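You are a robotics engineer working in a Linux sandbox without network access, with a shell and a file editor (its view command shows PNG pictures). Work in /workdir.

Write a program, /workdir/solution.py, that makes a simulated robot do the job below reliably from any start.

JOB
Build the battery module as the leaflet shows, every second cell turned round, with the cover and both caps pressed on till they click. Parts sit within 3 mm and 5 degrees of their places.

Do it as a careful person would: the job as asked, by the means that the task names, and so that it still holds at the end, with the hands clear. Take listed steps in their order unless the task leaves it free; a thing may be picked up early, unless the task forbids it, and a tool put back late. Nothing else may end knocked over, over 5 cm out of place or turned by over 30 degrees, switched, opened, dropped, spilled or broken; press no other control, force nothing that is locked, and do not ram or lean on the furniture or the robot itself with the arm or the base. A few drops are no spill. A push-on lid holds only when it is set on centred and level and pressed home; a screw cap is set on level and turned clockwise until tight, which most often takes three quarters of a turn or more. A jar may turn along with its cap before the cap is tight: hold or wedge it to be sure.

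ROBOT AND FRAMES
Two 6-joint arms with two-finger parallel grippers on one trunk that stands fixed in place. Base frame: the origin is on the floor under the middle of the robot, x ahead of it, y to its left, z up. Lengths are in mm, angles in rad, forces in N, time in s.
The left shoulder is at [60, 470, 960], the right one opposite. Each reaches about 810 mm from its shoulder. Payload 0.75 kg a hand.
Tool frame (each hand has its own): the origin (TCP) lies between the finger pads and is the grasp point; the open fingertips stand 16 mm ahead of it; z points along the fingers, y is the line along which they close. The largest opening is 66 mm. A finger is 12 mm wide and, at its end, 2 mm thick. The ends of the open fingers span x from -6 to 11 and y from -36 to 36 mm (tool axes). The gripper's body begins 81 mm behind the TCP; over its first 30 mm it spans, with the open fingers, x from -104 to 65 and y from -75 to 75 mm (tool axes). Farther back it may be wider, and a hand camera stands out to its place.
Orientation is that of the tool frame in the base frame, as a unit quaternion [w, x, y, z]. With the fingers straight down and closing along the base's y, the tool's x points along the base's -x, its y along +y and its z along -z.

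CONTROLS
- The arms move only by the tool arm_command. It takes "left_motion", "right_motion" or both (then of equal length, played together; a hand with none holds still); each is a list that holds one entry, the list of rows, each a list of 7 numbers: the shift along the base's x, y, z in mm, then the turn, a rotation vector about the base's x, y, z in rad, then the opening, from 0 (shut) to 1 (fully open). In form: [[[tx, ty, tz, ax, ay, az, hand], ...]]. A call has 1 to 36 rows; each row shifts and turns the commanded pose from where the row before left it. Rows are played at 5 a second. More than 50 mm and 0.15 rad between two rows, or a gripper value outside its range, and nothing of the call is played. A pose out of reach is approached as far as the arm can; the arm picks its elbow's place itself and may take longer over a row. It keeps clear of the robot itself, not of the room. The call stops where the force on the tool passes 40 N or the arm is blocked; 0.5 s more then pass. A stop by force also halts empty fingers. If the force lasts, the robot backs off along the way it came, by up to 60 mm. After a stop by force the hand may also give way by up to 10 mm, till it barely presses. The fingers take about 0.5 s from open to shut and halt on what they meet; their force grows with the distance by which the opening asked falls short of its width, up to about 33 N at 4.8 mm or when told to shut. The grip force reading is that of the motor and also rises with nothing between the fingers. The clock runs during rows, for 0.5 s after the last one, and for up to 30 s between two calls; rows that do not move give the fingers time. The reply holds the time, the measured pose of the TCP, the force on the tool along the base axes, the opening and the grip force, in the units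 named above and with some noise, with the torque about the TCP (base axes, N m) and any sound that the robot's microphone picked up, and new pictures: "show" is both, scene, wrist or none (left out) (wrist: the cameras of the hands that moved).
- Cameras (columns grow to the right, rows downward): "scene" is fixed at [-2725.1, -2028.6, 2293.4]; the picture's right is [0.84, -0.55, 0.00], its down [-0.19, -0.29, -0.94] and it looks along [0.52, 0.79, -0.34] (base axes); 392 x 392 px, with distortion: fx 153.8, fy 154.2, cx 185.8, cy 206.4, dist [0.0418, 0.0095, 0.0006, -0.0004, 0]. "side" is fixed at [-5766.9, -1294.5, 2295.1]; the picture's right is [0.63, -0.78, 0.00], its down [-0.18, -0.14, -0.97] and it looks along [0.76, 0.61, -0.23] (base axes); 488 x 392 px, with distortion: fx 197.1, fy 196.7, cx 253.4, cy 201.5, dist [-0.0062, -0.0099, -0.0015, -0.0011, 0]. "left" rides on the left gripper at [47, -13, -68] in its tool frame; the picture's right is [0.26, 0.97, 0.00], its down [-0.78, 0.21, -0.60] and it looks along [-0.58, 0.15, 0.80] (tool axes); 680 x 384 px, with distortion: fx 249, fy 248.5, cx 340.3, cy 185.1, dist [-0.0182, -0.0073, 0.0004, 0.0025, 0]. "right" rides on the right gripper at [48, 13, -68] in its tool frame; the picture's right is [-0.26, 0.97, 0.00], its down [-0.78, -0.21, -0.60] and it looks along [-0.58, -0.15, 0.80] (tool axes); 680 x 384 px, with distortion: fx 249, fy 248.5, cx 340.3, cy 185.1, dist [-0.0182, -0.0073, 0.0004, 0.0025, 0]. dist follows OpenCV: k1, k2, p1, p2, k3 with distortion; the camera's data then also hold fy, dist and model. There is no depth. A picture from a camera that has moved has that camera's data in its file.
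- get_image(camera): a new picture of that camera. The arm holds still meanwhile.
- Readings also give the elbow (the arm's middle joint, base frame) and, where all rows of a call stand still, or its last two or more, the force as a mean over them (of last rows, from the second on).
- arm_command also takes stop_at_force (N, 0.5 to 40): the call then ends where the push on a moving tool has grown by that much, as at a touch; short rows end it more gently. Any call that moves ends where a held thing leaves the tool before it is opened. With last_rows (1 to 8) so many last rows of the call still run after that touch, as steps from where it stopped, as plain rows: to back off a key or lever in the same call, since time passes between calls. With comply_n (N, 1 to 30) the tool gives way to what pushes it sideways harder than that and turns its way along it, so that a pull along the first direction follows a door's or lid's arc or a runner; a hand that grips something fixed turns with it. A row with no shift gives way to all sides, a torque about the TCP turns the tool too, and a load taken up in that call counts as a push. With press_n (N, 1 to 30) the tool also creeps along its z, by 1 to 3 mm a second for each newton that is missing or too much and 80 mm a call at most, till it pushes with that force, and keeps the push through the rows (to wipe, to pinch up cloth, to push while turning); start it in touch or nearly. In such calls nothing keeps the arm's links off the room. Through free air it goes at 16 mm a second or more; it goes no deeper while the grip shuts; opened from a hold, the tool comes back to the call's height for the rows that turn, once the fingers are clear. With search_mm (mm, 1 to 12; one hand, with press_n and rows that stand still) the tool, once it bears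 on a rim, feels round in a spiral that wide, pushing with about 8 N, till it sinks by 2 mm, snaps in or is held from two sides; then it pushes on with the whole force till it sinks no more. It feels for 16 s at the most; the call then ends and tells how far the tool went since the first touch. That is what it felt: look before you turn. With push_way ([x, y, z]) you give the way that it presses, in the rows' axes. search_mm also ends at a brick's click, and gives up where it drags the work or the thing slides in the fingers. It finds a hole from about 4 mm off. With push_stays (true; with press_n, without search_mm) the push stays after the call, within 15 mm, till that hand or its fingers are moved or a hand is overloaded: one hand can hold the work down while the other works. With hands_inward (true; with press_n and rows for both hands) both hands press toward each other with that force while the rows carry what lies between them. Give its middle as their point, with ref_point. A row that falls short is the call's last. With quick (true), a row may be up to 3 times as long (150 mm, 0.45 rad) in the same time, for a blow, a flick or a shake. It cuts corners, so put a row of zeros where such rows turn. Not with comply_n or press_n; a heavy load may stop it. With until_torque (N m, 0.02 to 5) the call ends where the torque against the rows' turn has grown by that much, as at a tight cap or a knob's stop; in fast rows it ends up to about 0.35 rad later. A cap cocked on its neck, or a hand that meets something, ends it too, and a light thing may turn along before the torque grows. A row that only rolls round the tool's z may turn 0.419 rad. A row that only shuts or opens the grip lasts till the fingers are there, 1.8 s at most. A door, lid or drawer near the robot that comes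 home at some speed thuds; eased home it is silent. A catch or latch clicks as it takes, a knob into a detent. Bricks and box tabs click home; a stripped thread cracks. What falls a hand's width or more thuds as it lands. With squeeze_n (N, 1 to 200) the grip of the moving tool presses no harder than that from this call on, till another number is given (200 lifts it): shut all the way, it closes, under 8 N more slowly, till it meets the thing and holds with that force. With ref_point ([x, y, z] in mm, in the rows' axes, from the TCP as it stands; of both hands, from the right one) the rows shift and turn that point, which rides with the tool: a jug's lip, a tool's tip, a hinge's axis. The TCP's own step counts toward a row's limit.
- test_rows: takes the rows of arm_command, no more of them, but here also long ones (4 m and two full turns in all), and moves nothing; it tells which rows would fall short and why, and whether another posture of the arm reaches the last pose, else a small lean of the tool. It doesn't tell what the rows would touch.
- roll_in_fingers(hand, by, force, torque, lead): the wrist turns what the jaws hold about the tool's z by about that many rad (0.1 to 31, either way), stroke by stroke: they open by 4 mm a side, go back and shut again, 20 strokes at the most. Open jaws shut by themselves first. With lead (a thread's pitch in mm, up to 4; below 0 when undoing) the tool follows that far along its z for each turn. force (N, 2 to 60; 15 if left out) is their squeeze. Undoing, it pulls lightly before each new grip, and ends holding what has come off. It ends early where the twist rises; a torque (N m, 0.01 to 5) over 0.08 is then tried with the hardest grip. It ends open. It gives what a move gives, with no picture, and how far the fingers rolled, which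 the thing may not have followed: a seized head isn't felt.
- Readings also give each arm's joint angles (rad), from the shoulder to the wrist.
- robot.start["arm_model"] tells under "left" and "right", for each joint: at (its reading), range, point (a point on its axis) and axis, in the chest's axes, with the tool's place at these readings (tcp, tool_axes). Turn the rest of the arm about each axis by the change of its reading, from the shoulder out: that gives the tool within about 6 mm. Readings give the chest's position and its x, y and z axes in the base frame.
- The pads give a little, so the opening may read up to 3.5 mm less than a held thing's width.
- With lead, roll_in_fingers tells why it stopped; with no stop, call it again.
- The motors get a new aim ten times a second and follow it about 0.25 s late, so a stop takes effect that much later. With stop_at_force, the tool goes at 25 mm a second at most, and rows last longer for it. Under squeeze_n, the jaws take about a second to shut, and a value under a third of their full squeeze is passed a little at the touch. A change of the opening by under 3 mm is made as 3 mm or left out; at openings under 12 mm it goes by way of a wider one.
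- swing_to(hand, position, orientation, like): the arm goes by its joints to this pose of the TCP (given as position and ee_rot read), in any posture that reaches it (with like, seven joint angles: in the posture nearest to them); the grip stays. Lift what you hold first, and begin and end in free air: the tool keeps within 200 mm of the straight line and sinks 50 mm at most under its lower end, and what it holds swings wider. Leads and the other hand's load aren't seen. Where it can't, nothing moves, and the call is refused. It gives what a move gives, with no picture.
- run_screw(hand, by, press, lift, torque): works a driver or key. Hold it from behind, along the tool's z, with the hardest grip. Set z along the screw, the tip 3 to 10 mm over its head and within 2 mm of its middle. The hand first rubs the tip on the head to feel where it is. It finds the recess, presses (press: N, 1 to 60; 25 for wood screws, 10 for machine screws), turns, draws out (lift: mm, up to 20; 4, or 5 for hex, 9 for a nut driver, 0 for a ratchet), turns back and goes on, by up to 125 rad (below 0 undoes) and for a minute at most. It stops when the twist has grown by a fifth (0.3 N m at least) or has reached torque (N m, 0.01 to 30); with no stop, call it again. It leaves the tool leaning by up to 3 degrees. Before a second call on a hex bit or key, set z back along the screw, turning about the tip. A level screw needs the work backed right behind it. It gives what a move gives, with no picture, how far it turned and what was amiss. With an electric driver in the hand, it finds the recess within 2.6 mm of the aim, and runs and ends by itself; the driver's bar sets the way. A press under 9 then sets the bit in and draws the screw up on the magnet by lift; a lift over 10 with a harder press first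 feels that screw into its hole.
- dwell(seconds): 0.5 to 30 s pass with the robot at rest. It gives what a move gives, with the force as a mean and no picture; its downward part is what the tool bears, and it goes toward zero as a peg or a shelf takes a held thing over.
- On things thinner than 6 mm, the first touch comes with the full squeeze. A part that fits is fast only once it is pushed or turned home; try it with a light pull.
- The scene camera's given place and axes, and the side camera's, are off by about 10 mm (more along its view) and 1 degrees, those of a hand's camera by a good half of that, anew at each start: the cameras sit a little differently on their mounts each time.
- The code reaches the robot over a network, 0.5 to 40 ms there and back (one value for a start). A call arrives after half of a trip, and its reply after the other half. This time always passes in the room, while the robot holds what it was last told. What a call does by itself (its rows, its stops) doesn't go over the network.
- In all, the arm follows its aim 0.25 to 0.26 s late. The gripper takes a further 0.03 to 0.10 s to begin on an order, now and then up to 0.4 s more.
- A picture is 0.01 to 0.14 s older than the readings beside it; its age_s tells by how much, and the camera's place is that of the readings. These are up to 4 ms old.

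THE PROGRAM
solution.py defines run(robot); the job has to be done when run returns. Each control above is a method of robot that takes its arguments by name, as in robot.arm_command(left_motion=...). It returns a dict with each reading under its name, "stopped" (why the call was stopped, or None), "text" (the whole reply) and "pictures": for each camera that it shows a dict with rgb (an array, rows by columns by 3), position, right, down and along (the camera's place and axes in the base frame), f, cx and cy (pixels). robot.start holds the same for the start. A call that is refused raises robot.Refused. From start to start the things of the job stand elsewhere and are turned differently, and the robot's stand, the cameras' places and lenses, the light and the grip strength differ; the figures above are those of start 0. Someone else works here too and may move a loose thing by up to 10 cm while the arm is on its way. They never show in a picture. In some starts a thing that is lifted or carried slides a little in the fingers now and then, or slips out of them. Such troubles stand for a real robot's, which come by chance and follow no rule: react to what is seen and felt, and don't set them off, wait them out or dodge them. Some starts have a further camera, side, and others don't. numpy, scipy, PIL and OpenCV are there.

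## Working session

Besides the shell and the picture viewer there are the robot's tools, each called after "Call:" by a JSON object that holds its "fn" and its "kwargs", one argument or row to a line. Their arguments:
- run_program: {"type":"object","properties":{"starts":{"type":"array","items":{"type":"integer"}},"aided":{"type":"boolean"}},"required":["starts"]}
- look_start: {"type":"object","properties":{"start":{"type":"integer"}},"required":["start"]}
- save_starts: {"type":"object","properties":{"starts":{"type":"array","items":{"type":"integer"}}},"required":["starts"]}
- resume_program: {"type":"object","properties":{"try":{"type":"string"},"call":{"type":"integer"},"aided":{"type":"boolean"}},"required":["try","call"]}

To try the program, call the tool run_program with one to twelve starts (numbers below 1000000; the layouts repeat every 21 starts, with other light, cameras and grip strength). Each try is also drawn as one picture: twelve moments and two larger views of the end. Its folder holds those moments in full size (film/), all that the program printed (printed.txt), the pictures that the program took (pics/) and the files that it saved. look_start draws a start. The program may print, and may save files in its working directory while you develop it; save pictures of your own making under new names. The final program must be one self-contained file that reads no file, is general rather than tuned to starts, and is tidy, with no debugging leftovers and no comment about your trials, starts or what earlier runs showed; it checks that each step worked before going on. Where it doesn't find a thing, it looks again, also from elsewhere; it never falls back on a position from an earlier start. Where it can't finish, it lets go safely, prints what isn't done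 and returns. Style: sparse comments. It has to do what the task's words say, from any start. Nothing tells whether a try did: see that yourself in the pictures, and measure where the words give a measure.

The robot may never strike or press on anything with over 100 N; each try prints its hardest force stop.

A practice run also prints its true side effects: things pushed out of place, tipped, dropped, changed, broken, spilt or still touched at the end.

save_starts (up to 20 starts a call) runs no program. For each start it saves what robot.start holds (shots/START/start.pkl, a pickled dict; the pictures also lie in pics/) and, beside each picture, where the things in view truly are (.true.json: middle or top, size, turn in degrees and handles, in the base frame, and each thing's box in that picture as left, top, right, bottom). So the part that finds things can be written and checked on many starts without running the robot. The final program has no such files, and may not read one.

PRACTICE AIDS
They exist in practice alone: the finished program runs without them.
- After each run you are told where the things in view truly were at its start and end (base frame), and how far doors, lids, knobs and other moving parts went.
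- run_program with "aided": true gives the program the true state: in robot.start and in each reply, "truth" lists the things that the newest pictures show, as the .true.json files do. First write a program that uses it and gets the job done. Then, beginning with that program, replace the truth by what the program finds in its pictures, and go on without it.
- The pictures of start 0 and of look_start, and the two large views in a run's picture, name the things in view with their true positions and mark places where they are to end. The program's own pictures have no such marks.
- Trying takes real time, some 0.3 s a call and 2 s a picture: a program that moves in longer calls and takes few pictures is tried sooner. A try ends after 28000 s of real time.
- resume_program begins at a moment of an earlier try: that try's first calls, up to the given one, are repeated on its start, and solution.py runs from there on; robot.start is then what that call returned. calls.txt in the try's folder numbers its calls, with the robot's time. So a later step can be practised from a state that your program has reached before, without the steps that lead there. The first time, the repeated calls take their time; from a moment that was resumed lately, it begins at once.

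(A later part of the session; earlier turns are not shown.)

```bash
cd /workdir && wc -l src/*.py dev/*.py && cat src/a_geometry.py src/b_shapes.py
```

```text
   136 src/a_geometry.py
   148 src/b_shapes.py
   243 src/c_vision.py
    89 src/d_search.py
   144 src/e_arm.py
   190 src/f_world.py
   240 src/g_plan.py
    30 src/h_steps.py
    23 dev/arm0.py
    39 dev/ba.py
    62 dev/ba2.py
     3 dev/build.py
    28 dev/bundle.py
    20 dev/c2.py
    13 dev/colstat.py
    11 dev/crop.py
    18 dev/data.py
    60 dev/fingerfit.py
    40 dev/kin.py
    13 dev/lay.py
    92 dev/models.py
    16 dev/mont.py
    39 dev/t_plan.py
    24 dev/t_survey.py
   151 dev/vis.py
  1872 total
"""Builds the battery module: four cells, three separators, three links, the cover and two caps.

Parts are found with the hand cameras and measured by fitting their drawn edges to the pictures.
The same sightings calibrate the arms. Every part is carried with a grasp that suits both its pick
and its place, by way of the table where no single grasp does. Lengths are in mm, angles in rad.
"""
import itertools
from collections import namedtuple
from functools import lru_cache

import cv2
import numpy as np
from scipy.spatial import ConvexHull
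from scipy.spatial.transform import Rotation

TABLE = 740.0
UP = np.array([0.0, 0.0, 1.0])


class Trouble(Exception):
    """A step did not work."""


# ---------------------------------------------------------------- frames

def turn(axis, angle):
    c, s = np.cos(angle), np.sin(angle)
    i, j = (axis + 1) % 3, (axis + 2) % 3
    R = np.zeros(np.shape(angle) + (3, 3))
    R[..., axis, axis] = 1
    R[..., i, i] = R[..., j, j] = c
    R[..., i, j], R[..., j, i] = -s, s
    return R


def frame(p=(0, 0, 0), R=np.eye(3)):
    p = np.asarray(p, float)
    T = np.zeros(np.broadcast_shapes(p.shape[:-1], R.shape[:-2]) + (4, 4))
    T[..., :3, :3], T[..., :3, 3], T[..., 3, 3] = R, p, 1
    return T


def planar(x, y, z, yaw=0.0):
    return frame((x, y, z), turn(2, yaw))


def inv(T):
    R = np.swapaxes(T[..., :3, :3], -1, -2)
    return frame(-(R @ T[..., :3, 3:])[..., 0], R)


def apply(T, P):
    P = np.asarray(P, float)
    if P.ndim == 1:
        return T[..., :3, :3] @ P + T[..., :3, 3]
    return P @ np.swapaxes(T[..., :3, :3], -1, -2) + T[..., None, :3, 3]


def shifted(T, d):
    return frame(T[..., :3, 3] + d, T[..., :3, :3])


def exp(d):
    return frame(d[:3], cv2.Rodrigues(np.array(d[3:], float))[0])


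def log(T):
    return np.r_[T[:3, 3], rotvec(T[:3, :3])]


def rotvec(R):
    v = np.array([R[2, 1] - R[1, 2], R[0, 2] - R[2, 0], R[1, 0] - R[0, 1]]) / 2
    s, c = np.linalg.norm(v), (np.trace(R) - 1) / 2
    if c < -0.9:
        return Rotation.from_matrix(R).as_rotvec()
    return v if s < 1e-9 else v * np.arctan2(s, c) / s


def adjoint(T):
    R, (x, y, z) = T[:3, :3], T[:3, 3]
    A = np.zeros((6, 6))
    A[:3, :3] = A[3:, 3:] = R
    A[:3, 3:] = np.array([[0, -z, y], [z, 0, -x], [-y, x, 0]]) @ R
    return A


def wrap(angle):
    return (angle + np.pi) % (2 * np.pi) - np.pi


def norm(v):
    return np.linalg.norm(v, axis=-1)


def tool_down(heading, tilt=0.0):
    """Fingers down, leaning by tilt toward the heading, with the camera behind them."""
    return turn(2, heading) @ turn(1, np.pi - tilt)


# ---------------------------------------------------------------- kinematics

SHOULDER = {"left": np.array([60.0, 470.0, 960.0]), "right": np.array([60.0, -470.0, 960.0])}
SIGN = {"left": np.array([-1, 1, 1, -1, 1, -1]), "right": np.ones(6)}
UPPER_ARM, FOREARM, HAND, BEND = 305.94, 300.0, 200.0, np.arctan2(60, 300)
LOW = np.array([-1.9, -1.7, 0.40, -2.95, 0.22, -2.95])
HIGH = np.array([1.9, 1.17, 3.0, 2.95, 2.1, 2.95])


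def chain(q):
    """Tool pose about the shoulder, with each joint's axis and a point on it."""
    q = np.moveaxis(np.asarray(q, float), -1, 0)
    waist = turn(2, q[0])
    fore = waist @ turn(1, q[1] + q[2])
    rolled = fore @ turn(2, q[3])
    R = rolled @ turn(1, q[4]) @ turn(2, q[5])
    elbow = (waist @ turn(1, q[1] + BEND))[..., 2] * UPPER_ARM
    wrist = elbow + fore[..., 2] * FOREARM
    axes = [waist[..., 2], waist[..., 1], waist[..., 1], fore[..., 2], rolled[..., 1], R[..., 2]]
    points = [0 * elbow, 0 * elbow, elbow, wrist, wrist, wrist]
    return frame(wrist + R[..., 2] * HAND, R), np.stack(axes, -2), np.stack(points, -2)


def inverse(T):
    """Joint angles for a tool pose about the shoulder; the elbow is straight where it is too far."""
    w = T[..., :3, 3] - HAND * T[..., :3, 2]
    d = norm(w)
    upper = np.arccos(np.clip((UPPER_ARM ** 2 + d * d - FOREARM ** 2) / (2 * UPPER_ARM * d), -1, 1))
    lower = np.arccos(np.clip((FOREARM ** 2 + d * d - UPPER_ARM ** 2) / (2 * FOREARM * d), -1, 1))
    pitch, waist = np.arccos(w[..., 2] / d), np.arctan2(w[..., 1], w[..., 0])
    M = np.swapaxes(turn(2, waist) @ turn(1, pitch + lower), -1, -2) @ T[..., :3, :3]
    return np.stack([waist, pitch - upper - BEND, upper + lower + BEND, np.arctan2(M[..., 1, 2], M[..., 0, 2]),
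                     np.arccos(np.clip(M[..., 2, 2], -1, 1)), np.arctan2(M[..., 2, 1], -M[..., 2, 0])], -1)


def slack(q):
    return np.minimum(q - LOW, HIGH - q).min(-1)
# ---------------------------------------------------------------- shapes of the parts

PAINT = dict(mat=(70, 145, 108), blue=(38, 105, 205), red=(215, 55, 50), black=(38, 38, 40), white=(225, 225, 225),
             vent=(105, 105, 108), steel=(140, 140, 138), case=(160, 160, 160), floor=(190, 190, 195),
             wood=(185, 105, 45), yellow=(230, 215, 95), orange=(245, 140, 55), copper=(170, 95, 48),
             cover=(95, 98, 110), handle=(75, 78, 88), pit=(35, 60, 45), ring=(55, 55, 60), hole=(12, 12, 12))
PAINTS = list(PAINT)
PITCH, POST = 33.0, 30.0


def hull(points, paint):
    points = np.asarray(points, float)
    solid, faces, seen = ConvexHull(points), [], []
    for plane in solid.equations:
        if all(np.abs(plane - other).max() > 1e-4 for other in seen):
            seen.append(plane)
            V = points[solid.vertices]
            V = V[np.abs(V @ plane[:3] + plane[3]) < 1e-4]
            D = V - V.mean(0)
            faces.append((V[np.argsort(np.arctan2(D @ np.cross(plane[:3], D[0]), D @ D[0]))], paint))
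    return faces


def corners(x0, x1, y0, y1, z0, z1):
    return np.array(list(itertools.product((x0, x1), (y0, y1), (z0, z1))), float)


def box(x0, x1, y0, y1, z0, z1, paint):
    return hull(corners(x0, x1, y0, y1, z0, z1), paint)


def stack(levels, paint):
    return hull([(a * x, b * y, z) for x, y, z in levels for a in (1, -1) for b in (1, -1)], paint)


def circle(x, y, z, r, n):
    a = np.arange(n) * 2 * np.pi / n
    return np.c_[x + r * np.cos(a), y + r * np.sin(a), np.full(n, z)]


def lathe(x, levels, paint, n):
    return hull(np.vstack([circle(x, 0, z, r, n) for r, z in levels]), paint)


def patch(x0, x1, y0, y1, z, paint):
    return [(np.array([(x0, y0, z), (x1, y0, z), (x1, y1, z), (x0, y1, z)], float), paint)]


def sticker(x0, y0, x1, y1, z0, z1, paint):
    return [(np.array([(x0, y0, z0), (x0, y0, z1), (x1, y1, z1), (x1, y1, z0)], float), paint)]


class Shape:
    """Flat faces to draw, and boxes to keep clear of. The origin is the middle of the foot."""

    def __init__(self, faces, boxes, turns):
        self.vertices = np.vstack([V for V, _ in faces])
        self.cuts = np.cumsum([0] + [len(V) for V, _ in faces])
        normals = np.array([np.cross(V, np.roll(V, -1, 0)).sum(0) for V, _ in faces])
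        self.normals = normals / norm(normals)[:, None]
        self.paints = np.array([PAINTS.index(paint) for _, paint in faces])
        self.boxes = np.array(boxes, float).reshape(-1, 3, 2)
        self.turns = turns  # how many yaws look alike; 0: all
        self.low, self.high = self.vertices.min(0), self.vertices.max(0)
        self.middle = (self.low + self.high) / 2


def case_shape():
    faces = patch(-48, 48, -66, 66, 2, "floor") + box(-58.5, 58.5, -100, 100, -8, 0, "case")
    boxes = [(-59, 59, -100, 100, -8, 0), (-59, 59, -82, 82, 0, 10), (-46, 46, -64, 64, 0, 23)]
    for s in (1, -1):
        end = [(72, 0), (72, 98.4), (70.4, 100), (66.5, 100), (64, 97.5), (64, 0)]
        faces += hull([(x, s * y, z) for x in (-49.5, 49.5) for y, z in end], "case")
        side = [(49.5, 0), (49.5, 61), (49, 61), (47.2, 59.3), (47.2, 0)]
        faces += hull([(s * x, y, z) for y in (-64, 64) for x, z in side], "case")
        faces += box(s * 49.5, s * 59, -81.6, 81.6, 0, 10.2, "wood") + box(-59, 59, s * 72, s * 81.6, 0, 10.2, "wood")
        boxes += [(-49.5, 49.5, s * 68 - 4, s * 68 + 4, 0, 100), (s * 48 - 1.5, s * 48 + 1.5, -64, 64, 0, 61)]
    for y in (-PITCH, 0, PITCH):
        faces += box(-47.2, 47.2, y - 1.2, y + 1.2, 0, 23.2, "black")
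    for k in range(4):
        y = (1.5 - k) * PITCH
        faces += sticker(-49.7, y - 12, -49.7, y + 12, 33.6, 56.2, "red" if k % 2 else "black")
        faces += sticker(-49.8, y - 6.5, -49.8, y + 6.5, 43.4, 46.4, "white")
        faces += sticker(-49.8, y - 1.5, -49.8, y + 1.5, 38.4, 51.4, "white") * (k % 2)
    return Shape(faces, boxes, 1)


def cell_shape():
    faces = box(-45, 45, -14, 14, 0, 93, "blue") + patch(-17, 17, -12.7, 12.7, 95, "white")
    faces += patch(-8, 8, -4.5, 4.5, 95.2, "vent")
    boxes = [(-45, 45, -14, 14, 0, 95.5)]
    for s, paint in ((1, "red"), (-1, "black")):
        faces += box(s * 17, s * 43.5, -12.6, 12.6, 93, 95.6, paint) + [(circle(s * POST, 0, 98.5, 6.6, 20), "steel")]
        faces += lathe(s * POST, [(3.2, 95), (3.2, 109.5), (1.7, 111)], "steel", 8)
        faces += sticker(s * 30.4, s * 14.1, -s * 30.4, s * 14.1, 46.3, 77.1, "white")
        boxes.append((s * POST - 3, s * POST + 3, -3, 3, 95, 111))
    return Shape(faces, boxes, 1)


def separator_shape():
    faces = box(-44.5, 44.5, -1.5, 1.5, 0, 74.3, "yellow")
    faces += stack([(12, 1.5, 74.3), (12, 1.5, 90.3), (9.4, 1.5, 93)], "yellow")
    return Shape(faces, [(-44.5, 44.5, -1.5, 1.5, 0, 74.3), (-12, 12, -1.5, 1.5, 74, 93)], 2)


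def stand_shape():
    faces = box(-35, 35, -85, 85, 0, 5.8, "wood")
    for y, s in itertools.product((-60, 0, 60), (1, -1)):
        faces += box(-34.7, 34.7, y + s * 2, y + s * 9.2, 5.8, 30, "wood")
    return Shape(faces, [(-35, 35, -85, 85, 0, 30)], 2)


def link_shape():
    faces = box(-26, 26, -9, 9, 0, 3.1, "copper") + stack([(8.1, 9.1, 3.1), (8.1, 9.1, 14.7), (6.8, 7.8, 16)], "orange")
    faces += [(circle(s * PITCH / 2, 0, 3.2, 4.1, 12), "pit") for s in (1, -1)]
    return Shape(faces, [(-26, 26, -9, 9, 0, 3), (-8, 8, -9, 9, 3, 16)], 2)


def cover_shape():
    faces = box(-53.5, 53.5, -76, 76, 0, 33.2, "cover") + patch(21.7, 44.5, -50.3, 50.3, 33.3, "white")
    faces += stack([(7, 28, 33.2), (7, 28, 48), (4, 28, 51)], "handle")
    for s, paint in ((1, "ring"), (-1, "red")):
        faces += [(circle(-POST, s * 1.5 * PITCH, 33.3, 16.5, 24), paint)]
        faces += [(circle(-POST, s * 1.5 * PITCH, 33.4, 7.1, 16), "hole")]
    return Shape(faces, [(-53.5, 53.5, -76, 76, 0, 33.2), (-7, 7, -28, 28, 33, 51)], 1)


def cap_shape(paint):
    faces = lathe(0, [(12, 5.2), (12, 19.8), (9.8, 22)], paint, 20) + lathe(0, [(5.5, 0), (5.5, 5.2)], paint, 10)
    return Shape(faces, [(-10.5, 10.5, -10.5, 10.5, 0, 22)], 0)


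def joined(shape, others):
    faces = [(apply(T, s.vertices[a:b]), PAINTS[paint]) for s, T in [(shape, frame())] + others
             for a, b, paint in zip(s.cuts, s.cuts[1:], s.paints)]
    return Shape(faces, shape.boxes, shape.turns)


SHAPES = {"case": case_shape(), "cell": cell_shape(), "separator": separator_shape(), "stand": stand_shape(),
          "link": link_shape(), "cover": cover_shape(), "black cap": cap_shape("black"), "red cap": cap_shape("red")}
RACK = [planar(0, y, 6) for y in (-60, 0, 60)]
SHAPES["rack"] = joined(SHAPES["stand"], [(SHAPES["separator"], T) for T in RACK])

# Edges of a finger in the tool frame, with y counted from its pad.
FINGER = np.array([[(8.87, 2.27, 16), (20.12, 26.28, -40)], [(-0.78, -0.08, 16), (8.87, -0.08, 16)],
                   [(-29.29, 7.83, -62), (-0.78, -0.12, 16)]])
KNUCKLE = np.array([(x, y, z) for y in (5, 28) for x, z in ((20, -38), (27, -44), (30, -52), (29, -62))]
                   + [(-29, 8, -62), (-29, 20, -62)], float)
```

```bash
cd /workdir && cat src/c_vision.py src/d_search.py
```

```text
# ---------------------------------------------------------------- pictures

GREEN, BLUE, RED, ORANGE, YELLOW, DARK, GREY, WHITE = range(8)
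SUITS = np.zeros((len(PAINTS), 8))
for paints, hues in (("mat", {GREEN: 1}), ("blue", {BLUE: 1}), ("red", {RED: 1}), ("yellow", {YELLOW: 1}),
                     ("wood orange copper", {ORANGE: 1}), ("black ring hole", {DARK: 1, GREY: 0.4}),
                     ("white", {WHITE: 1, GREY: 0.5}), ("vent steel case floor", {GREY: 1, WHITE: 0.7, DARK: 0.6}),
                     ("cover handle", {GREY: 1, DARK: 0.9}), ("pit", {GREEN: 1, DARK: 1, GREY: 1, ORANGE: 0.6})):
    SUITS[np.ix_([PAINTS.index(paint) for paint in paints.split()], list(hues))] = list(hues.values())


def classify(image, free):
    hue, saturation, value = cv2.split(cv2.cvtColor(image / 255, cv2.COLOR_RGB2HSV))
    tinted = saturation * value > 0.055
    mat = tinted & (hue > 120) & (hue < 178) & (saturation > 0.28)
    level = np.median(value[mat & free]) if (mat & free).sum() > 1500 else 0.53
    strong = tinted & (saturation > 0.4)
    return np.uint8(np.select(
        [mat, strong & (hue > 190) & (hue < 240), strong & ((hue < 13) | (hue > 335)), strong & (hue < 39),
         strong & (hue < 72), value < 0.58 * level, value < min(1.35 * level, 0.88)], range(7), WHITE))


def sample(image, u):
    u = u.astype(np.float32)
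    return cv2.remap(image, u[..., 0], u[..., 1], cv2.INTER_LINEAR, borderMode=cv2.BORDER_REPLICATE)


class Lens:
    def __init__(self, fx, fy, cx, cy, width, height):
        self.focal, self.centre, self.size = np.array([fx, fy]), np.array([cx, cy]), np.array([width, height])

    def pixel(self, P):
        return self.focal * P[..., :2] / np.maximum(P[..., 2:], 5) + self.centre

    def ray(self, u):
        return np.concatenate([(u - self.centre) / self.focal, np.ones(u.shape[:-1] + (1,))], -1)

    def shift(self, P, n):
        """Pixels that the points P move along n for a small shift and turn in the camera frame."""
        a = n * self.focal / P[:, 2:]
        a = np.c_[a, -(a * P[:, :2]).sum(1) / P[:, 2]]
        return np.c_[a, np.cross(P, a)]

    def window(self, shape, T, pad):
        P = apply(T, shape.vertices)
        u = self.pixel(P)
        low = np.clip(np.floor(u.min(0)) - pad, 0, self.size).astype(int)
        high = np.clip(np.ceil(u.max(0)) + pad, 0, self.size).astype(int)
        return (low, high) if (high - low).min() > 12 and P[:, 2].max() > 20 else None

    def outside_fingers(self, mount, width):
        covered = np.zeros(self.size[::-1], np.uint8)
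        blade = np.vstack([FINGER.reshape(-1, 3), (20, 5, -40)])
        for s, P in itertools.product((1, -1), (blade, KNUCKLE)):
            u = self.pixel(apply(inv(mount), (P + (0, width / 2, 0)) * (1, s, 1)))
            cv2.fillConvexPoly(covered, cv2.convexHull(np.rint(u).astype(np.int32)), 1)
        return cv2.dilate(covered, np.ones((5, 5), np.uint8)) == 0

    def draw(self, items, low, high, fine=2):
        """Draws (shape, pose in the camera frame) pairs: inverse depth, a face per pixel, and the faces."""
        us, vs = (np.float32(a - 0.5 + (np.arange((b - a) * fine) + 0.5) / fine) for a, b in zip(low, high))
        depth, index = np.zeros((len(vs), len(us)), np.float32), np.zeros((len(vs), len(us)), np.int16)
        faces = [(-1, 0, 0.0, 0.0, 0.0)]
        for owner, (shape, T) in enumerate(items):
            V, N = apply(T, shape.vertices), shape.normals @ T[:3, :3].T
            U = self.pixel(V)
            if (U.max(0) < low).any() or (U.min(0) > high).any():
                continue
            offset = (N * V[shape.cuts[:-1]]).sum(1)
            for i in np.flatnonzero(offset < -1e-3):
                P, u = V[shape.cuts[i]:shape.cuts[i + 1]], U[shape.cuts[i]:shape.cuts[i + 1]]
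                if P[:, 2].min() < 8:
                    u = self.pixel(cut_near(P, 8))
                    if len(u) < 3:
                        continue
                (a0, b0), (a1, b1) = u.min(0), u.max(0)
                (a0, a1), (b0, b1) = us.searchsorted((a0, a1)), vs.searchsorted((b0, b1))
                if a0 >= a1 or b0 >= b1:
                    continue
                X, Y, e = us[a0:a1], vs[b0:b1, None], np.concatenate([u[1:], u[:1]]) - u
                cross = u[:, 0] + (Y - u[:, 1]) * (e[:, 0] / np.where(e[:, 1] == 0, 1, e[:, 1]))
                left = np.where(e[:, 1] > 1e-9, cross, -np.inf).max(1, keepdims=True)
                right = np.where(e[:, 1] < -1e-9, cross, np.inf).min(1, keepdims=True)
                n = N[i] / offset[i]
                z = (np.float32((X - self.centre[0]) * n[0] / self.focal[0])
                     + np.float32((Y - self.centre[1]) * n[1] / self.focal[1] + n[2]))
                front = (X >= left) & (X < right) & (z > depth[b0:b1, a0:a1])
                np.copyto(depth[b0:b1, a0:a1], z, where=front)
                index[b0:b1, a0:a1][front] = len(faces)
                faces.append((owner, shape.paints[i], *N[i]))
        return depth, index, np.array(faces)


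def cut_near(P, near):
    kept = []
    for a, b in zip(P, np.roll(P, -1, 0)):
        if a[2] >= near:
            kept.append(a)
        if (a[2] >= near) != (b[2] >= near):
            kept.append(a + (b - a) * (near - a[2]) / (b[2] - a[2]))
    return np.reshape(kept, (-1, 3))


class View(Lens):
    """A hand camera's picture with the distortion taken out."""

    def __init__(self, picture):
        super().__init__(picture["f"], picture["fy"], picture["cx"], picture["cy"], *picture["rgb"].shape[1::-1])
        K = np.array([[self.focal[0], 0, self.centre[0]], [0, self.focal[1], self.centre[1]], [0, 0, 1]])
        x, y = cv2.initUndistortRectifyMap(K, np.array(picture["dist"], float), None, K, self.size.tolist(), cv2.CV_32FC1)
        self.image = cv2.remap(np.float32(picture["rgb"]), x, y, cv2.INTER_CUBIC, borderMode=cv2.BORDER_REPLICATE)
        self.image = np.clip(self.image, 0, 255)
        self.free = (x > 1) & (x < self.size[0] - 2) & (y > 1) & (y < self.size[1] - 2)
        U, _, V = np.linalg.svd(np.array([picture["right"], picture["down"], picture["along"]]).T)
        self.read = frame(picture["position"], U @ V)
        self.smooth = {blur: cv2.GaussianBlur(self.image, (0, 0), blur) for blur in (0.6, 1.1)}
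        self.hues, self.pose = classify(self.smooth[0.6], self.free), None

    def agreement(self, items):
        """Shares of the first item: in plain view, coloured as drawn, and showing the bare mat."""
        shape, T = items[0]
        window = self.window(shape, T, 0)
        if window is None:
            return 0.0, 0.0, 0.0
        low, high = window
        _, index, faces = self.draw(items, low, high, 1)
        area = np.s_[low[1]:high[1], low[0]:high[0]]
        own = (faces[index, 0] == 0) & self.free[area]
        if own.sum() < 40:
            return 0.0, 0.0, 0.0
        whole = cv2.contourArea(cv2.convexHull(np.float32(self.pixel(apply(T, shape.vertices)))))
        hues = self.hues[area][own]
        return own.sum() / whole, SUITS[faces[index[own], 1].astype(int), hues].mean(), (hues == GREEN).mean()

    def edges(self, items, reach):
        """Points on the drawn edges of the first item, and shifts along their normals that suit the picture."""
        window = self.window(*items[0], 8)
        if window is None:
            return None
        low, high = window
        depth, index, faces = self.draw(items, low, high)
        shade = 0.72 + 0.28 * np.clip(faces[:, 2:] @ self.pose[2, :3], -0.5, 1)
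        shade[0] = 1
        colours = np.float32(np.array(list(PAINT.values()))[faces[:, 1].astype(int)] * shade[:, None])
        drawn = cv2.resize(colours.take(index, 0), (high - low).tolist(), interpolation=cv2.INTER_AREA)
        blur, step = (0.6, 0.5) if reach < 8 else (1.1, 1.0)
        drawn = cv2.GaussianBlur(drawn, (0, 0), blur + 0.4)
        gx, gy = (cv2.Sobel(drawn, cv2.CV_32F, *d, scale=1 / 8) for d in ((1, 0), (0, 1)))
        xx, yy, xy = (cv2.blur((a * b).sum(2), (3, 3)) for a, b in ((gx, gx), (gy, gy), (gx, gy)))
        g = np.sqrt((gx * gx + gy * gy).sum(2)) * (np.hypot(xx - yy, 2 * xy) > 0.8 * (xx + yy))
        g *= cv2.erode(np.uint8(self.free[low[1]:high[1], low[0]:high[0]]), np.ones((7, 7), np.uint8))
        g[:4] = g[-4:] = g[:, :4] = g[:, -4:] = 0
        y, x = np.nonzero(g > 5)
        angle = np.arctan2(2 * xy[y, x], xx[y, x] - yy[y, x]) / 2
        n = np.c_[np.cos(angle), np.sin(angle)]
        dx, dy = np.rint(n).astype(int).T
        keep = (g[y, x] >= g[y + dy, x + dx]) & (g[y, x] > g[y - dy, x - dx])
        keep &= np.where(np.abs(n[:, 0]) > np.abs(n[:, 1]), y, x) % (2 if (high - low).prod() < 1e4 else 3) == 0
        u = np.c_[x, y].astype(float)
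        a, b = (tuple(np.rint(2 * u + 0.5 + s * 2.2 * n).astype(int).T[::-1]) for s in (1, -1))
        keep &= faces[np.where(depth[a] > depth[b], index[a], index[b]), 0] == 0
        if keep.sum() < 6:
            return None
        z = np.maximum(depth[a], depth[b])
        z = np.where(np.abs(depth[a] - depth[b]) < 0.02 * z, (depth[a] + depth[b]) / 2, z)
        u, n, z = u[keep], n[keep], z[keep]

        def slopes(image, at, count):
            along = at[:, None] + (np.arange(-count, count + 2) - 0.5)[:, None] * step * n[:, None]
            return np.diff(sum(sample(image, along + k * n[:, None, ::-1] * (1, -1)) for k in (-1, 0, 1)) / 3, axis=1)

        span = int(reach / step)
        A = slopes(drawn, u, 5)
        B = np.lib.stride_tricks.sliding_window_view(slopes(self.smooth[blur], u + low, 5 + span), 11, axis=1)
        aa, bb = (A * A).sum((1, 2))[:, None], np.einsum("nsck,nsck->ns", B, B)
        c = np.einsum("nkc,nsck->ns", A, B) / np.sqrt(aa * (bb + 0.06 * aa + 8 * step))
        before, mid, after = c[:, :-2], c[:, 1:-1], c[:, 2:]
        quality = np.where((mid > before) & (mid >= after) & (mid > 0.45), mid, 0)
        fraction = np.clip(0.5 * (before - after) / np.minimum(before - 2 * mid + after, -1e-6), -0.5, 0.5)
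        top = np.argsort(-quality, axis=1)[:, :4]
        shifts = np.take_along_axis((np.arange(1 - span, span) + fraction) * step, top, 1)
        weight = np.clip(np.sqrt(aa[:, 0] / step) / 25, 0.2, 1)
        return self.shift(self.ray(u + low) / z[:, None], n), shifts, np.take_along_axis(quality, top, 1), weight

    def fit(self, shape, expected, spread, others, reaches, start=None):
        """Fits a pose (camera frame) to the edges; spread is the covariance of the expected one, in its own frame."""
        prior, T = np.linalg.inv(spread), expected if start is None else start
        for reach in reaches:
            found = self.edges([(shape, T)] + others, reach)
            if found is None:
                return None
            J, shifts, quality, weight = found
            J, pull, x = J @ adjoint(T), prior @ log(inv(T) @ expected), np.zeros(6)
            for sigma in np.geomspace(0.7 * reach, max(0.6, reach / 8), 8):
                p = quality ** 2 * np.exp(-((shifts - (J @ x)[:, None]) / sigma) ** 2 / 2)
                total = p.sum(1)
                w = weight * total / (total + 0.15) * quality.max(1) / max(sigma, 1) ** 2
                H, g = J.T @ (J * w[:, None]), J.T @ (w * (p * shifts).sum(1) / np.maximum(total, 1e-12))
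                x = np.linalg.solve(H + prior, g + pull)
            T = T @ exp(x)
        hits = ((np.abs(shifts - (J @ x)[:, None]) < 1.2) & (quality > 0.6)).any(1)
        return Fit(T, H, g - H @ x, np.average(hits, weights=weight), hits.sum())

    def find_mount(self, mount, width):
        """Where the camera sits on the hand, from the outline of the open fingers, and how well that fits."""
        P, D = [], []
        for s in (1, -1):
            for (a, b), t in zip(FINGER, (np.linspace(0.04, 0.7, 16), np.linspace(0.25, 0.75, 5), np.linspace(0.3, 0.95, 16))):
                P.append((a + (b - a) * t[:, None] + (0, width / 2, 0)) * (1, s, 1))
                D.append(np.tile((b - a) * (s, 1, s) * 1e-3, (len(t), 1)))
        P, D, bright = np.vstack(P), np.vstack(D), self.smooth[0.6].max(2)

        def outline(x):
            T = inv(mount @ exp(x))
            u = self.pixel(apply(T, P))
            t = self.pixel(apply(T, P + D)) - u
            return apply(T, P), u, t[:, ::-1] * (1, -1) / norm(t)[:, None]

        C, u, n = outline(np.zeros(6))
        grid = np.mgrid[-13:14, -13:14, -22:23:2].reshape(3, -1).T
        score = []
        for part in np.array_split(grid, 16):
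            U = self.pixel(C - part[:, None])
            score.append(np.clip(np.log((sample(bright, U + 3 * n) + 10) / (sample(bright, U - 3 * n) + 10)), -0.1, 0.6).mean(1))
        x = np.r_[grid[np.concatenate(score).argmax()], 0.0, 0.0, 0.0]
        prior = np.diag(np.array([4, 4, 6, 0.009, 0.009, 0.009]) ** -2.0)
        for reach in (8, 5, 3, 3, 3):
            C, u, n = outline(x)
            s = np.arange(-reach, reach + 0.1, 0.5)
            d = np.diff(sample(bright, u[:, None] + s[:, None] * n[:, None]), axis=1)
            k = d[:, 1:-1].argmax(1) + 1
            before, mid, after = (d[np.arange(len(k)), k + i] for i in (-1, 0, 1))
            r = s[k] + 0.25 + 0.5 * np.clip(0.5 * (before - after) / np.minimum(before - 2 * mid + after, -1e-6), -0.5, 0.5)
            J, dx = -self.shift(C, n), np.zeros(6)
            seen = (mid > 4) & (u[:, 0] > 3) & (u < self.size - 4).all(1)
            for sigma in (reach / 2, reach / 4, 0.5):
                w = 4 * seen / (1 + ((r - J @ dx) / sigma) ** 2)
                dx = np.linalg.solve(J.T @ (J * w[:, None]) + prior, J.T @ (w * r) - prior @ x)
            x += dx
        return mount @ exp(x), ((np.abs(r - J @ dx) < 0.8) & seen).mean()


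Fit = namedtuple("Fit", "pose information gradient match hits")
# ---------------------------------------------------------------- searching a picture

# Per kind: how many there are, the grid step of the search, and the hues that must be near.
KINDS = {"case": (1, 7, [ORANGE]), "rack": (1, 7, [YELLOW]), "cover": (1, 7, [RED, WHITE]), "cell": (4, 5, [BLUE]),
         "separator": (3, 4, [YELLOW]), "stand": (1, 7, [ORANGE]), "link": (3, 3, [ORANGE]),
         "red cap": (1, 3, [RED]), "black cap": (1, 3, [DARK])}
HEIGHT = {"case": 8.0, "separator": 6.0}
AREA = np.array([(170.0, -900.0), (1000.0, 750.0)])
BEARINGS, ELEVATIONS = 16, np.radians([30, 52, 75])


def rest_pose(kind, rest):
    """A part's pose over the table's origin: rest 0 is upright."""
    return planar(0, 0, TABLE + HEIGHT.get(kind, 0.0))


@lru_cache(None)
def templates(kind, rest):
    """For each way of looking at a part: points on it and just beside it, and the hues that suit them."""
    shape, T = SHAPES[kind], rest_pose(kind, rest)
    middle, size = apply(T, shape.middle), norm(shape.high - shape.low)
    lens, rng = Lens(36000 / size, 36000 / size, 80, 80, 160, 160), np.random.default_rng(0)
    rim = int(np.clip(600 / size, 4, 14))
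    beside = np.where(SUITS[np.unique(shape.paints[shape.paints != PAINTS.index("pit")])].max(0) > 0.5, 0.1, 0.5)
    beside[GREEN] = 1
    points, suits = [], []
    for bearing, elevation in itertools.product(np.arange(BEARINGS) * 2 * np.pi / BEARINGS, ELEVATIONS):
        R = turn(2, bearing) @ turn(1, -np.pi / 2 - elevation)
        camera = frame(middle - 300 * R[:, 2], R)
        depth, index, faces = lens.draw([(shape, inv(camera) @ T)], (0, 0), (160, 160), 1)
        paint = faces[index, 1].astype(int)
        weight = (paint > 0) / np.sqrt(np.bincount(paint.ravel())[paint] + 200)
        inside = rng.choice(paint.size, 72, p=weight.ravel() / weight.sum())
        gap = cv2.distanceTransform(np.uint8(paint == 0), cv2.DIST_L2, 3)
        outside = rng.choice(np.flatnonzero((gap > 0.6 * rim) & (gap <= rim)), 48)
        depth = np.where(paint > 0, depth, cv2.dilate(depth, np.ones((2 * rim + 3,) * 2, np.uint8)))
        order = rng.permutation(120)
        chosen = np.r_[inside, outside][order]
        u = np.c_[chosen % 160, chosen // 160].astype(float)
        points.append(apply(camera, lens.ray(u) / depth.ravel()[chosen, None]))
        suits.append(np.vstack([SUITS[paint.ravel()[inside]], np.tile(beside, (48, 1))])[order])
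    return np.float32(points), np.float32(suits)


def score(view, hues, kind, rest, places, count):
    """How well the hues (8: hidden) suit a part at each of these places (x, y, yaw)."""
    points, suits = templates(kind, rest)
    suits = np.dstack([suits, np.full(suits.shape[:2], 0.42, np.float32)])
    to_camera, scores = np.float32(inv(view.pose)), []
    for part in np.array_split(np.float32(places), len(places) * count // 200000 + 1):
        d = view.pose[:2, 3] - part[:, :2]
        bearing = np.rint((np.arctan2(d[:, 1], d[:, 0]) - part[:, 2]) * BEARINGS / 2 / np.pi).astype(int) % BEARINGS
        elevation = np.arctan2(view.pose[2, 3] - TABLE - 30, norm(d))
        way = bearing * len(ELEVATIONS) + np.abs(elevation[:, None] - ELEVATIONS).argmin(1)
        T = to_camera @ np.float32(frame(np.c_[part[:, :2], np.zeros(len(part))], turn(2, part[:, 2])))
        u = np.clip(np.rint(view.pixel(apply(T, points[way, :count]))), 0, view.size - 1).astype(int)
        scores.append(suits[way[:, None], np.arange(count), hues[u[..., 1], u[..., 0]]].mean(1))
    return np.concatenate(scores)


def search(view, free, kind, rest=0):
    """Likely poses of a part in the free pixels, best first."""
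    shape, (_, step, needed), T = SHAPES[kind], KINDS[kind], rest_pose(kind, rest)
    hues = np.where(free, view.hues, 8)
    hues[[0, -1]] = hues[:, [0, -1]] = 8
    grid = np.stack(np.meshgrid(*(np.arange(*AREA[:, k], step) for k in (0, 1)), indexing="ij"), -1)
    P = apply(inv(view.pose), np.dstack([grid, np.full(grid.shape[:2], apply(T, shape.middle)[2])]))
    u = np.clip(np.rint(view.pixel(P)), 0, view.size - 1).astype(int)
    seen = np.where((P[..., 2] > 40) & (norm(P) < 750), hues[u[..., 1], u[..., 0]], 8)
    size = norm((shape.high - shape.low)[:2])
    seeds = cv2.dilate(np.uint8((seen != GREEN) & (seen != 8)), np.ones((3, 3), np.uint8)) > 0
    for hue in needed + [GREEN]:
        seeds &= cv2.blur(np.float32(seen == hue), (int(size / step) + 3,) * 2) > (0.1 if hue == GREEN else 0.008)
    if not seeds.any():
        return []
    sweep = 2 * np.pi / shape.turns if shape.turns else 0.1
    yaws = np.arange(-0.4, 0.41, 0.1) if kind == "case" else np.arange(0, sweep, 2.2 * step / size)
    places = np.array([np.c_[grid[seeds], np.full(seeds.sum(), yaw)] for yaw in yaws]).reshape(-1, 3)
    places = places[np.argsort(-score(view, hues, kind, rest, places, 16))[:4000]]
    scores, found = score(view, hues, kind, rest, places, 120), []
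    while len(found) < 6 and scores.max() > 0.62:
        place = places[scores.argmax()]
        for scale in (0.6, 0.3):
            near = place + np.mgrid[-2:3, -2:3, -2:3].reshape(3, -1).T * scale * np.array([step, step, 1.6 * step / size])
            fine = score(view, hues, kind, rest, near, 120)
            place = near[fine.argmax()]
        found.append((fine.max(), planar(place[0], place[1], 0, place[2] * (shape.turns > 0)) @ T))
        scores[norm(places[:, :2] - place[:2]) < max(18, 0.3 * size)] = 0
    return sorted(found, key=lambda f: -f[0])
```

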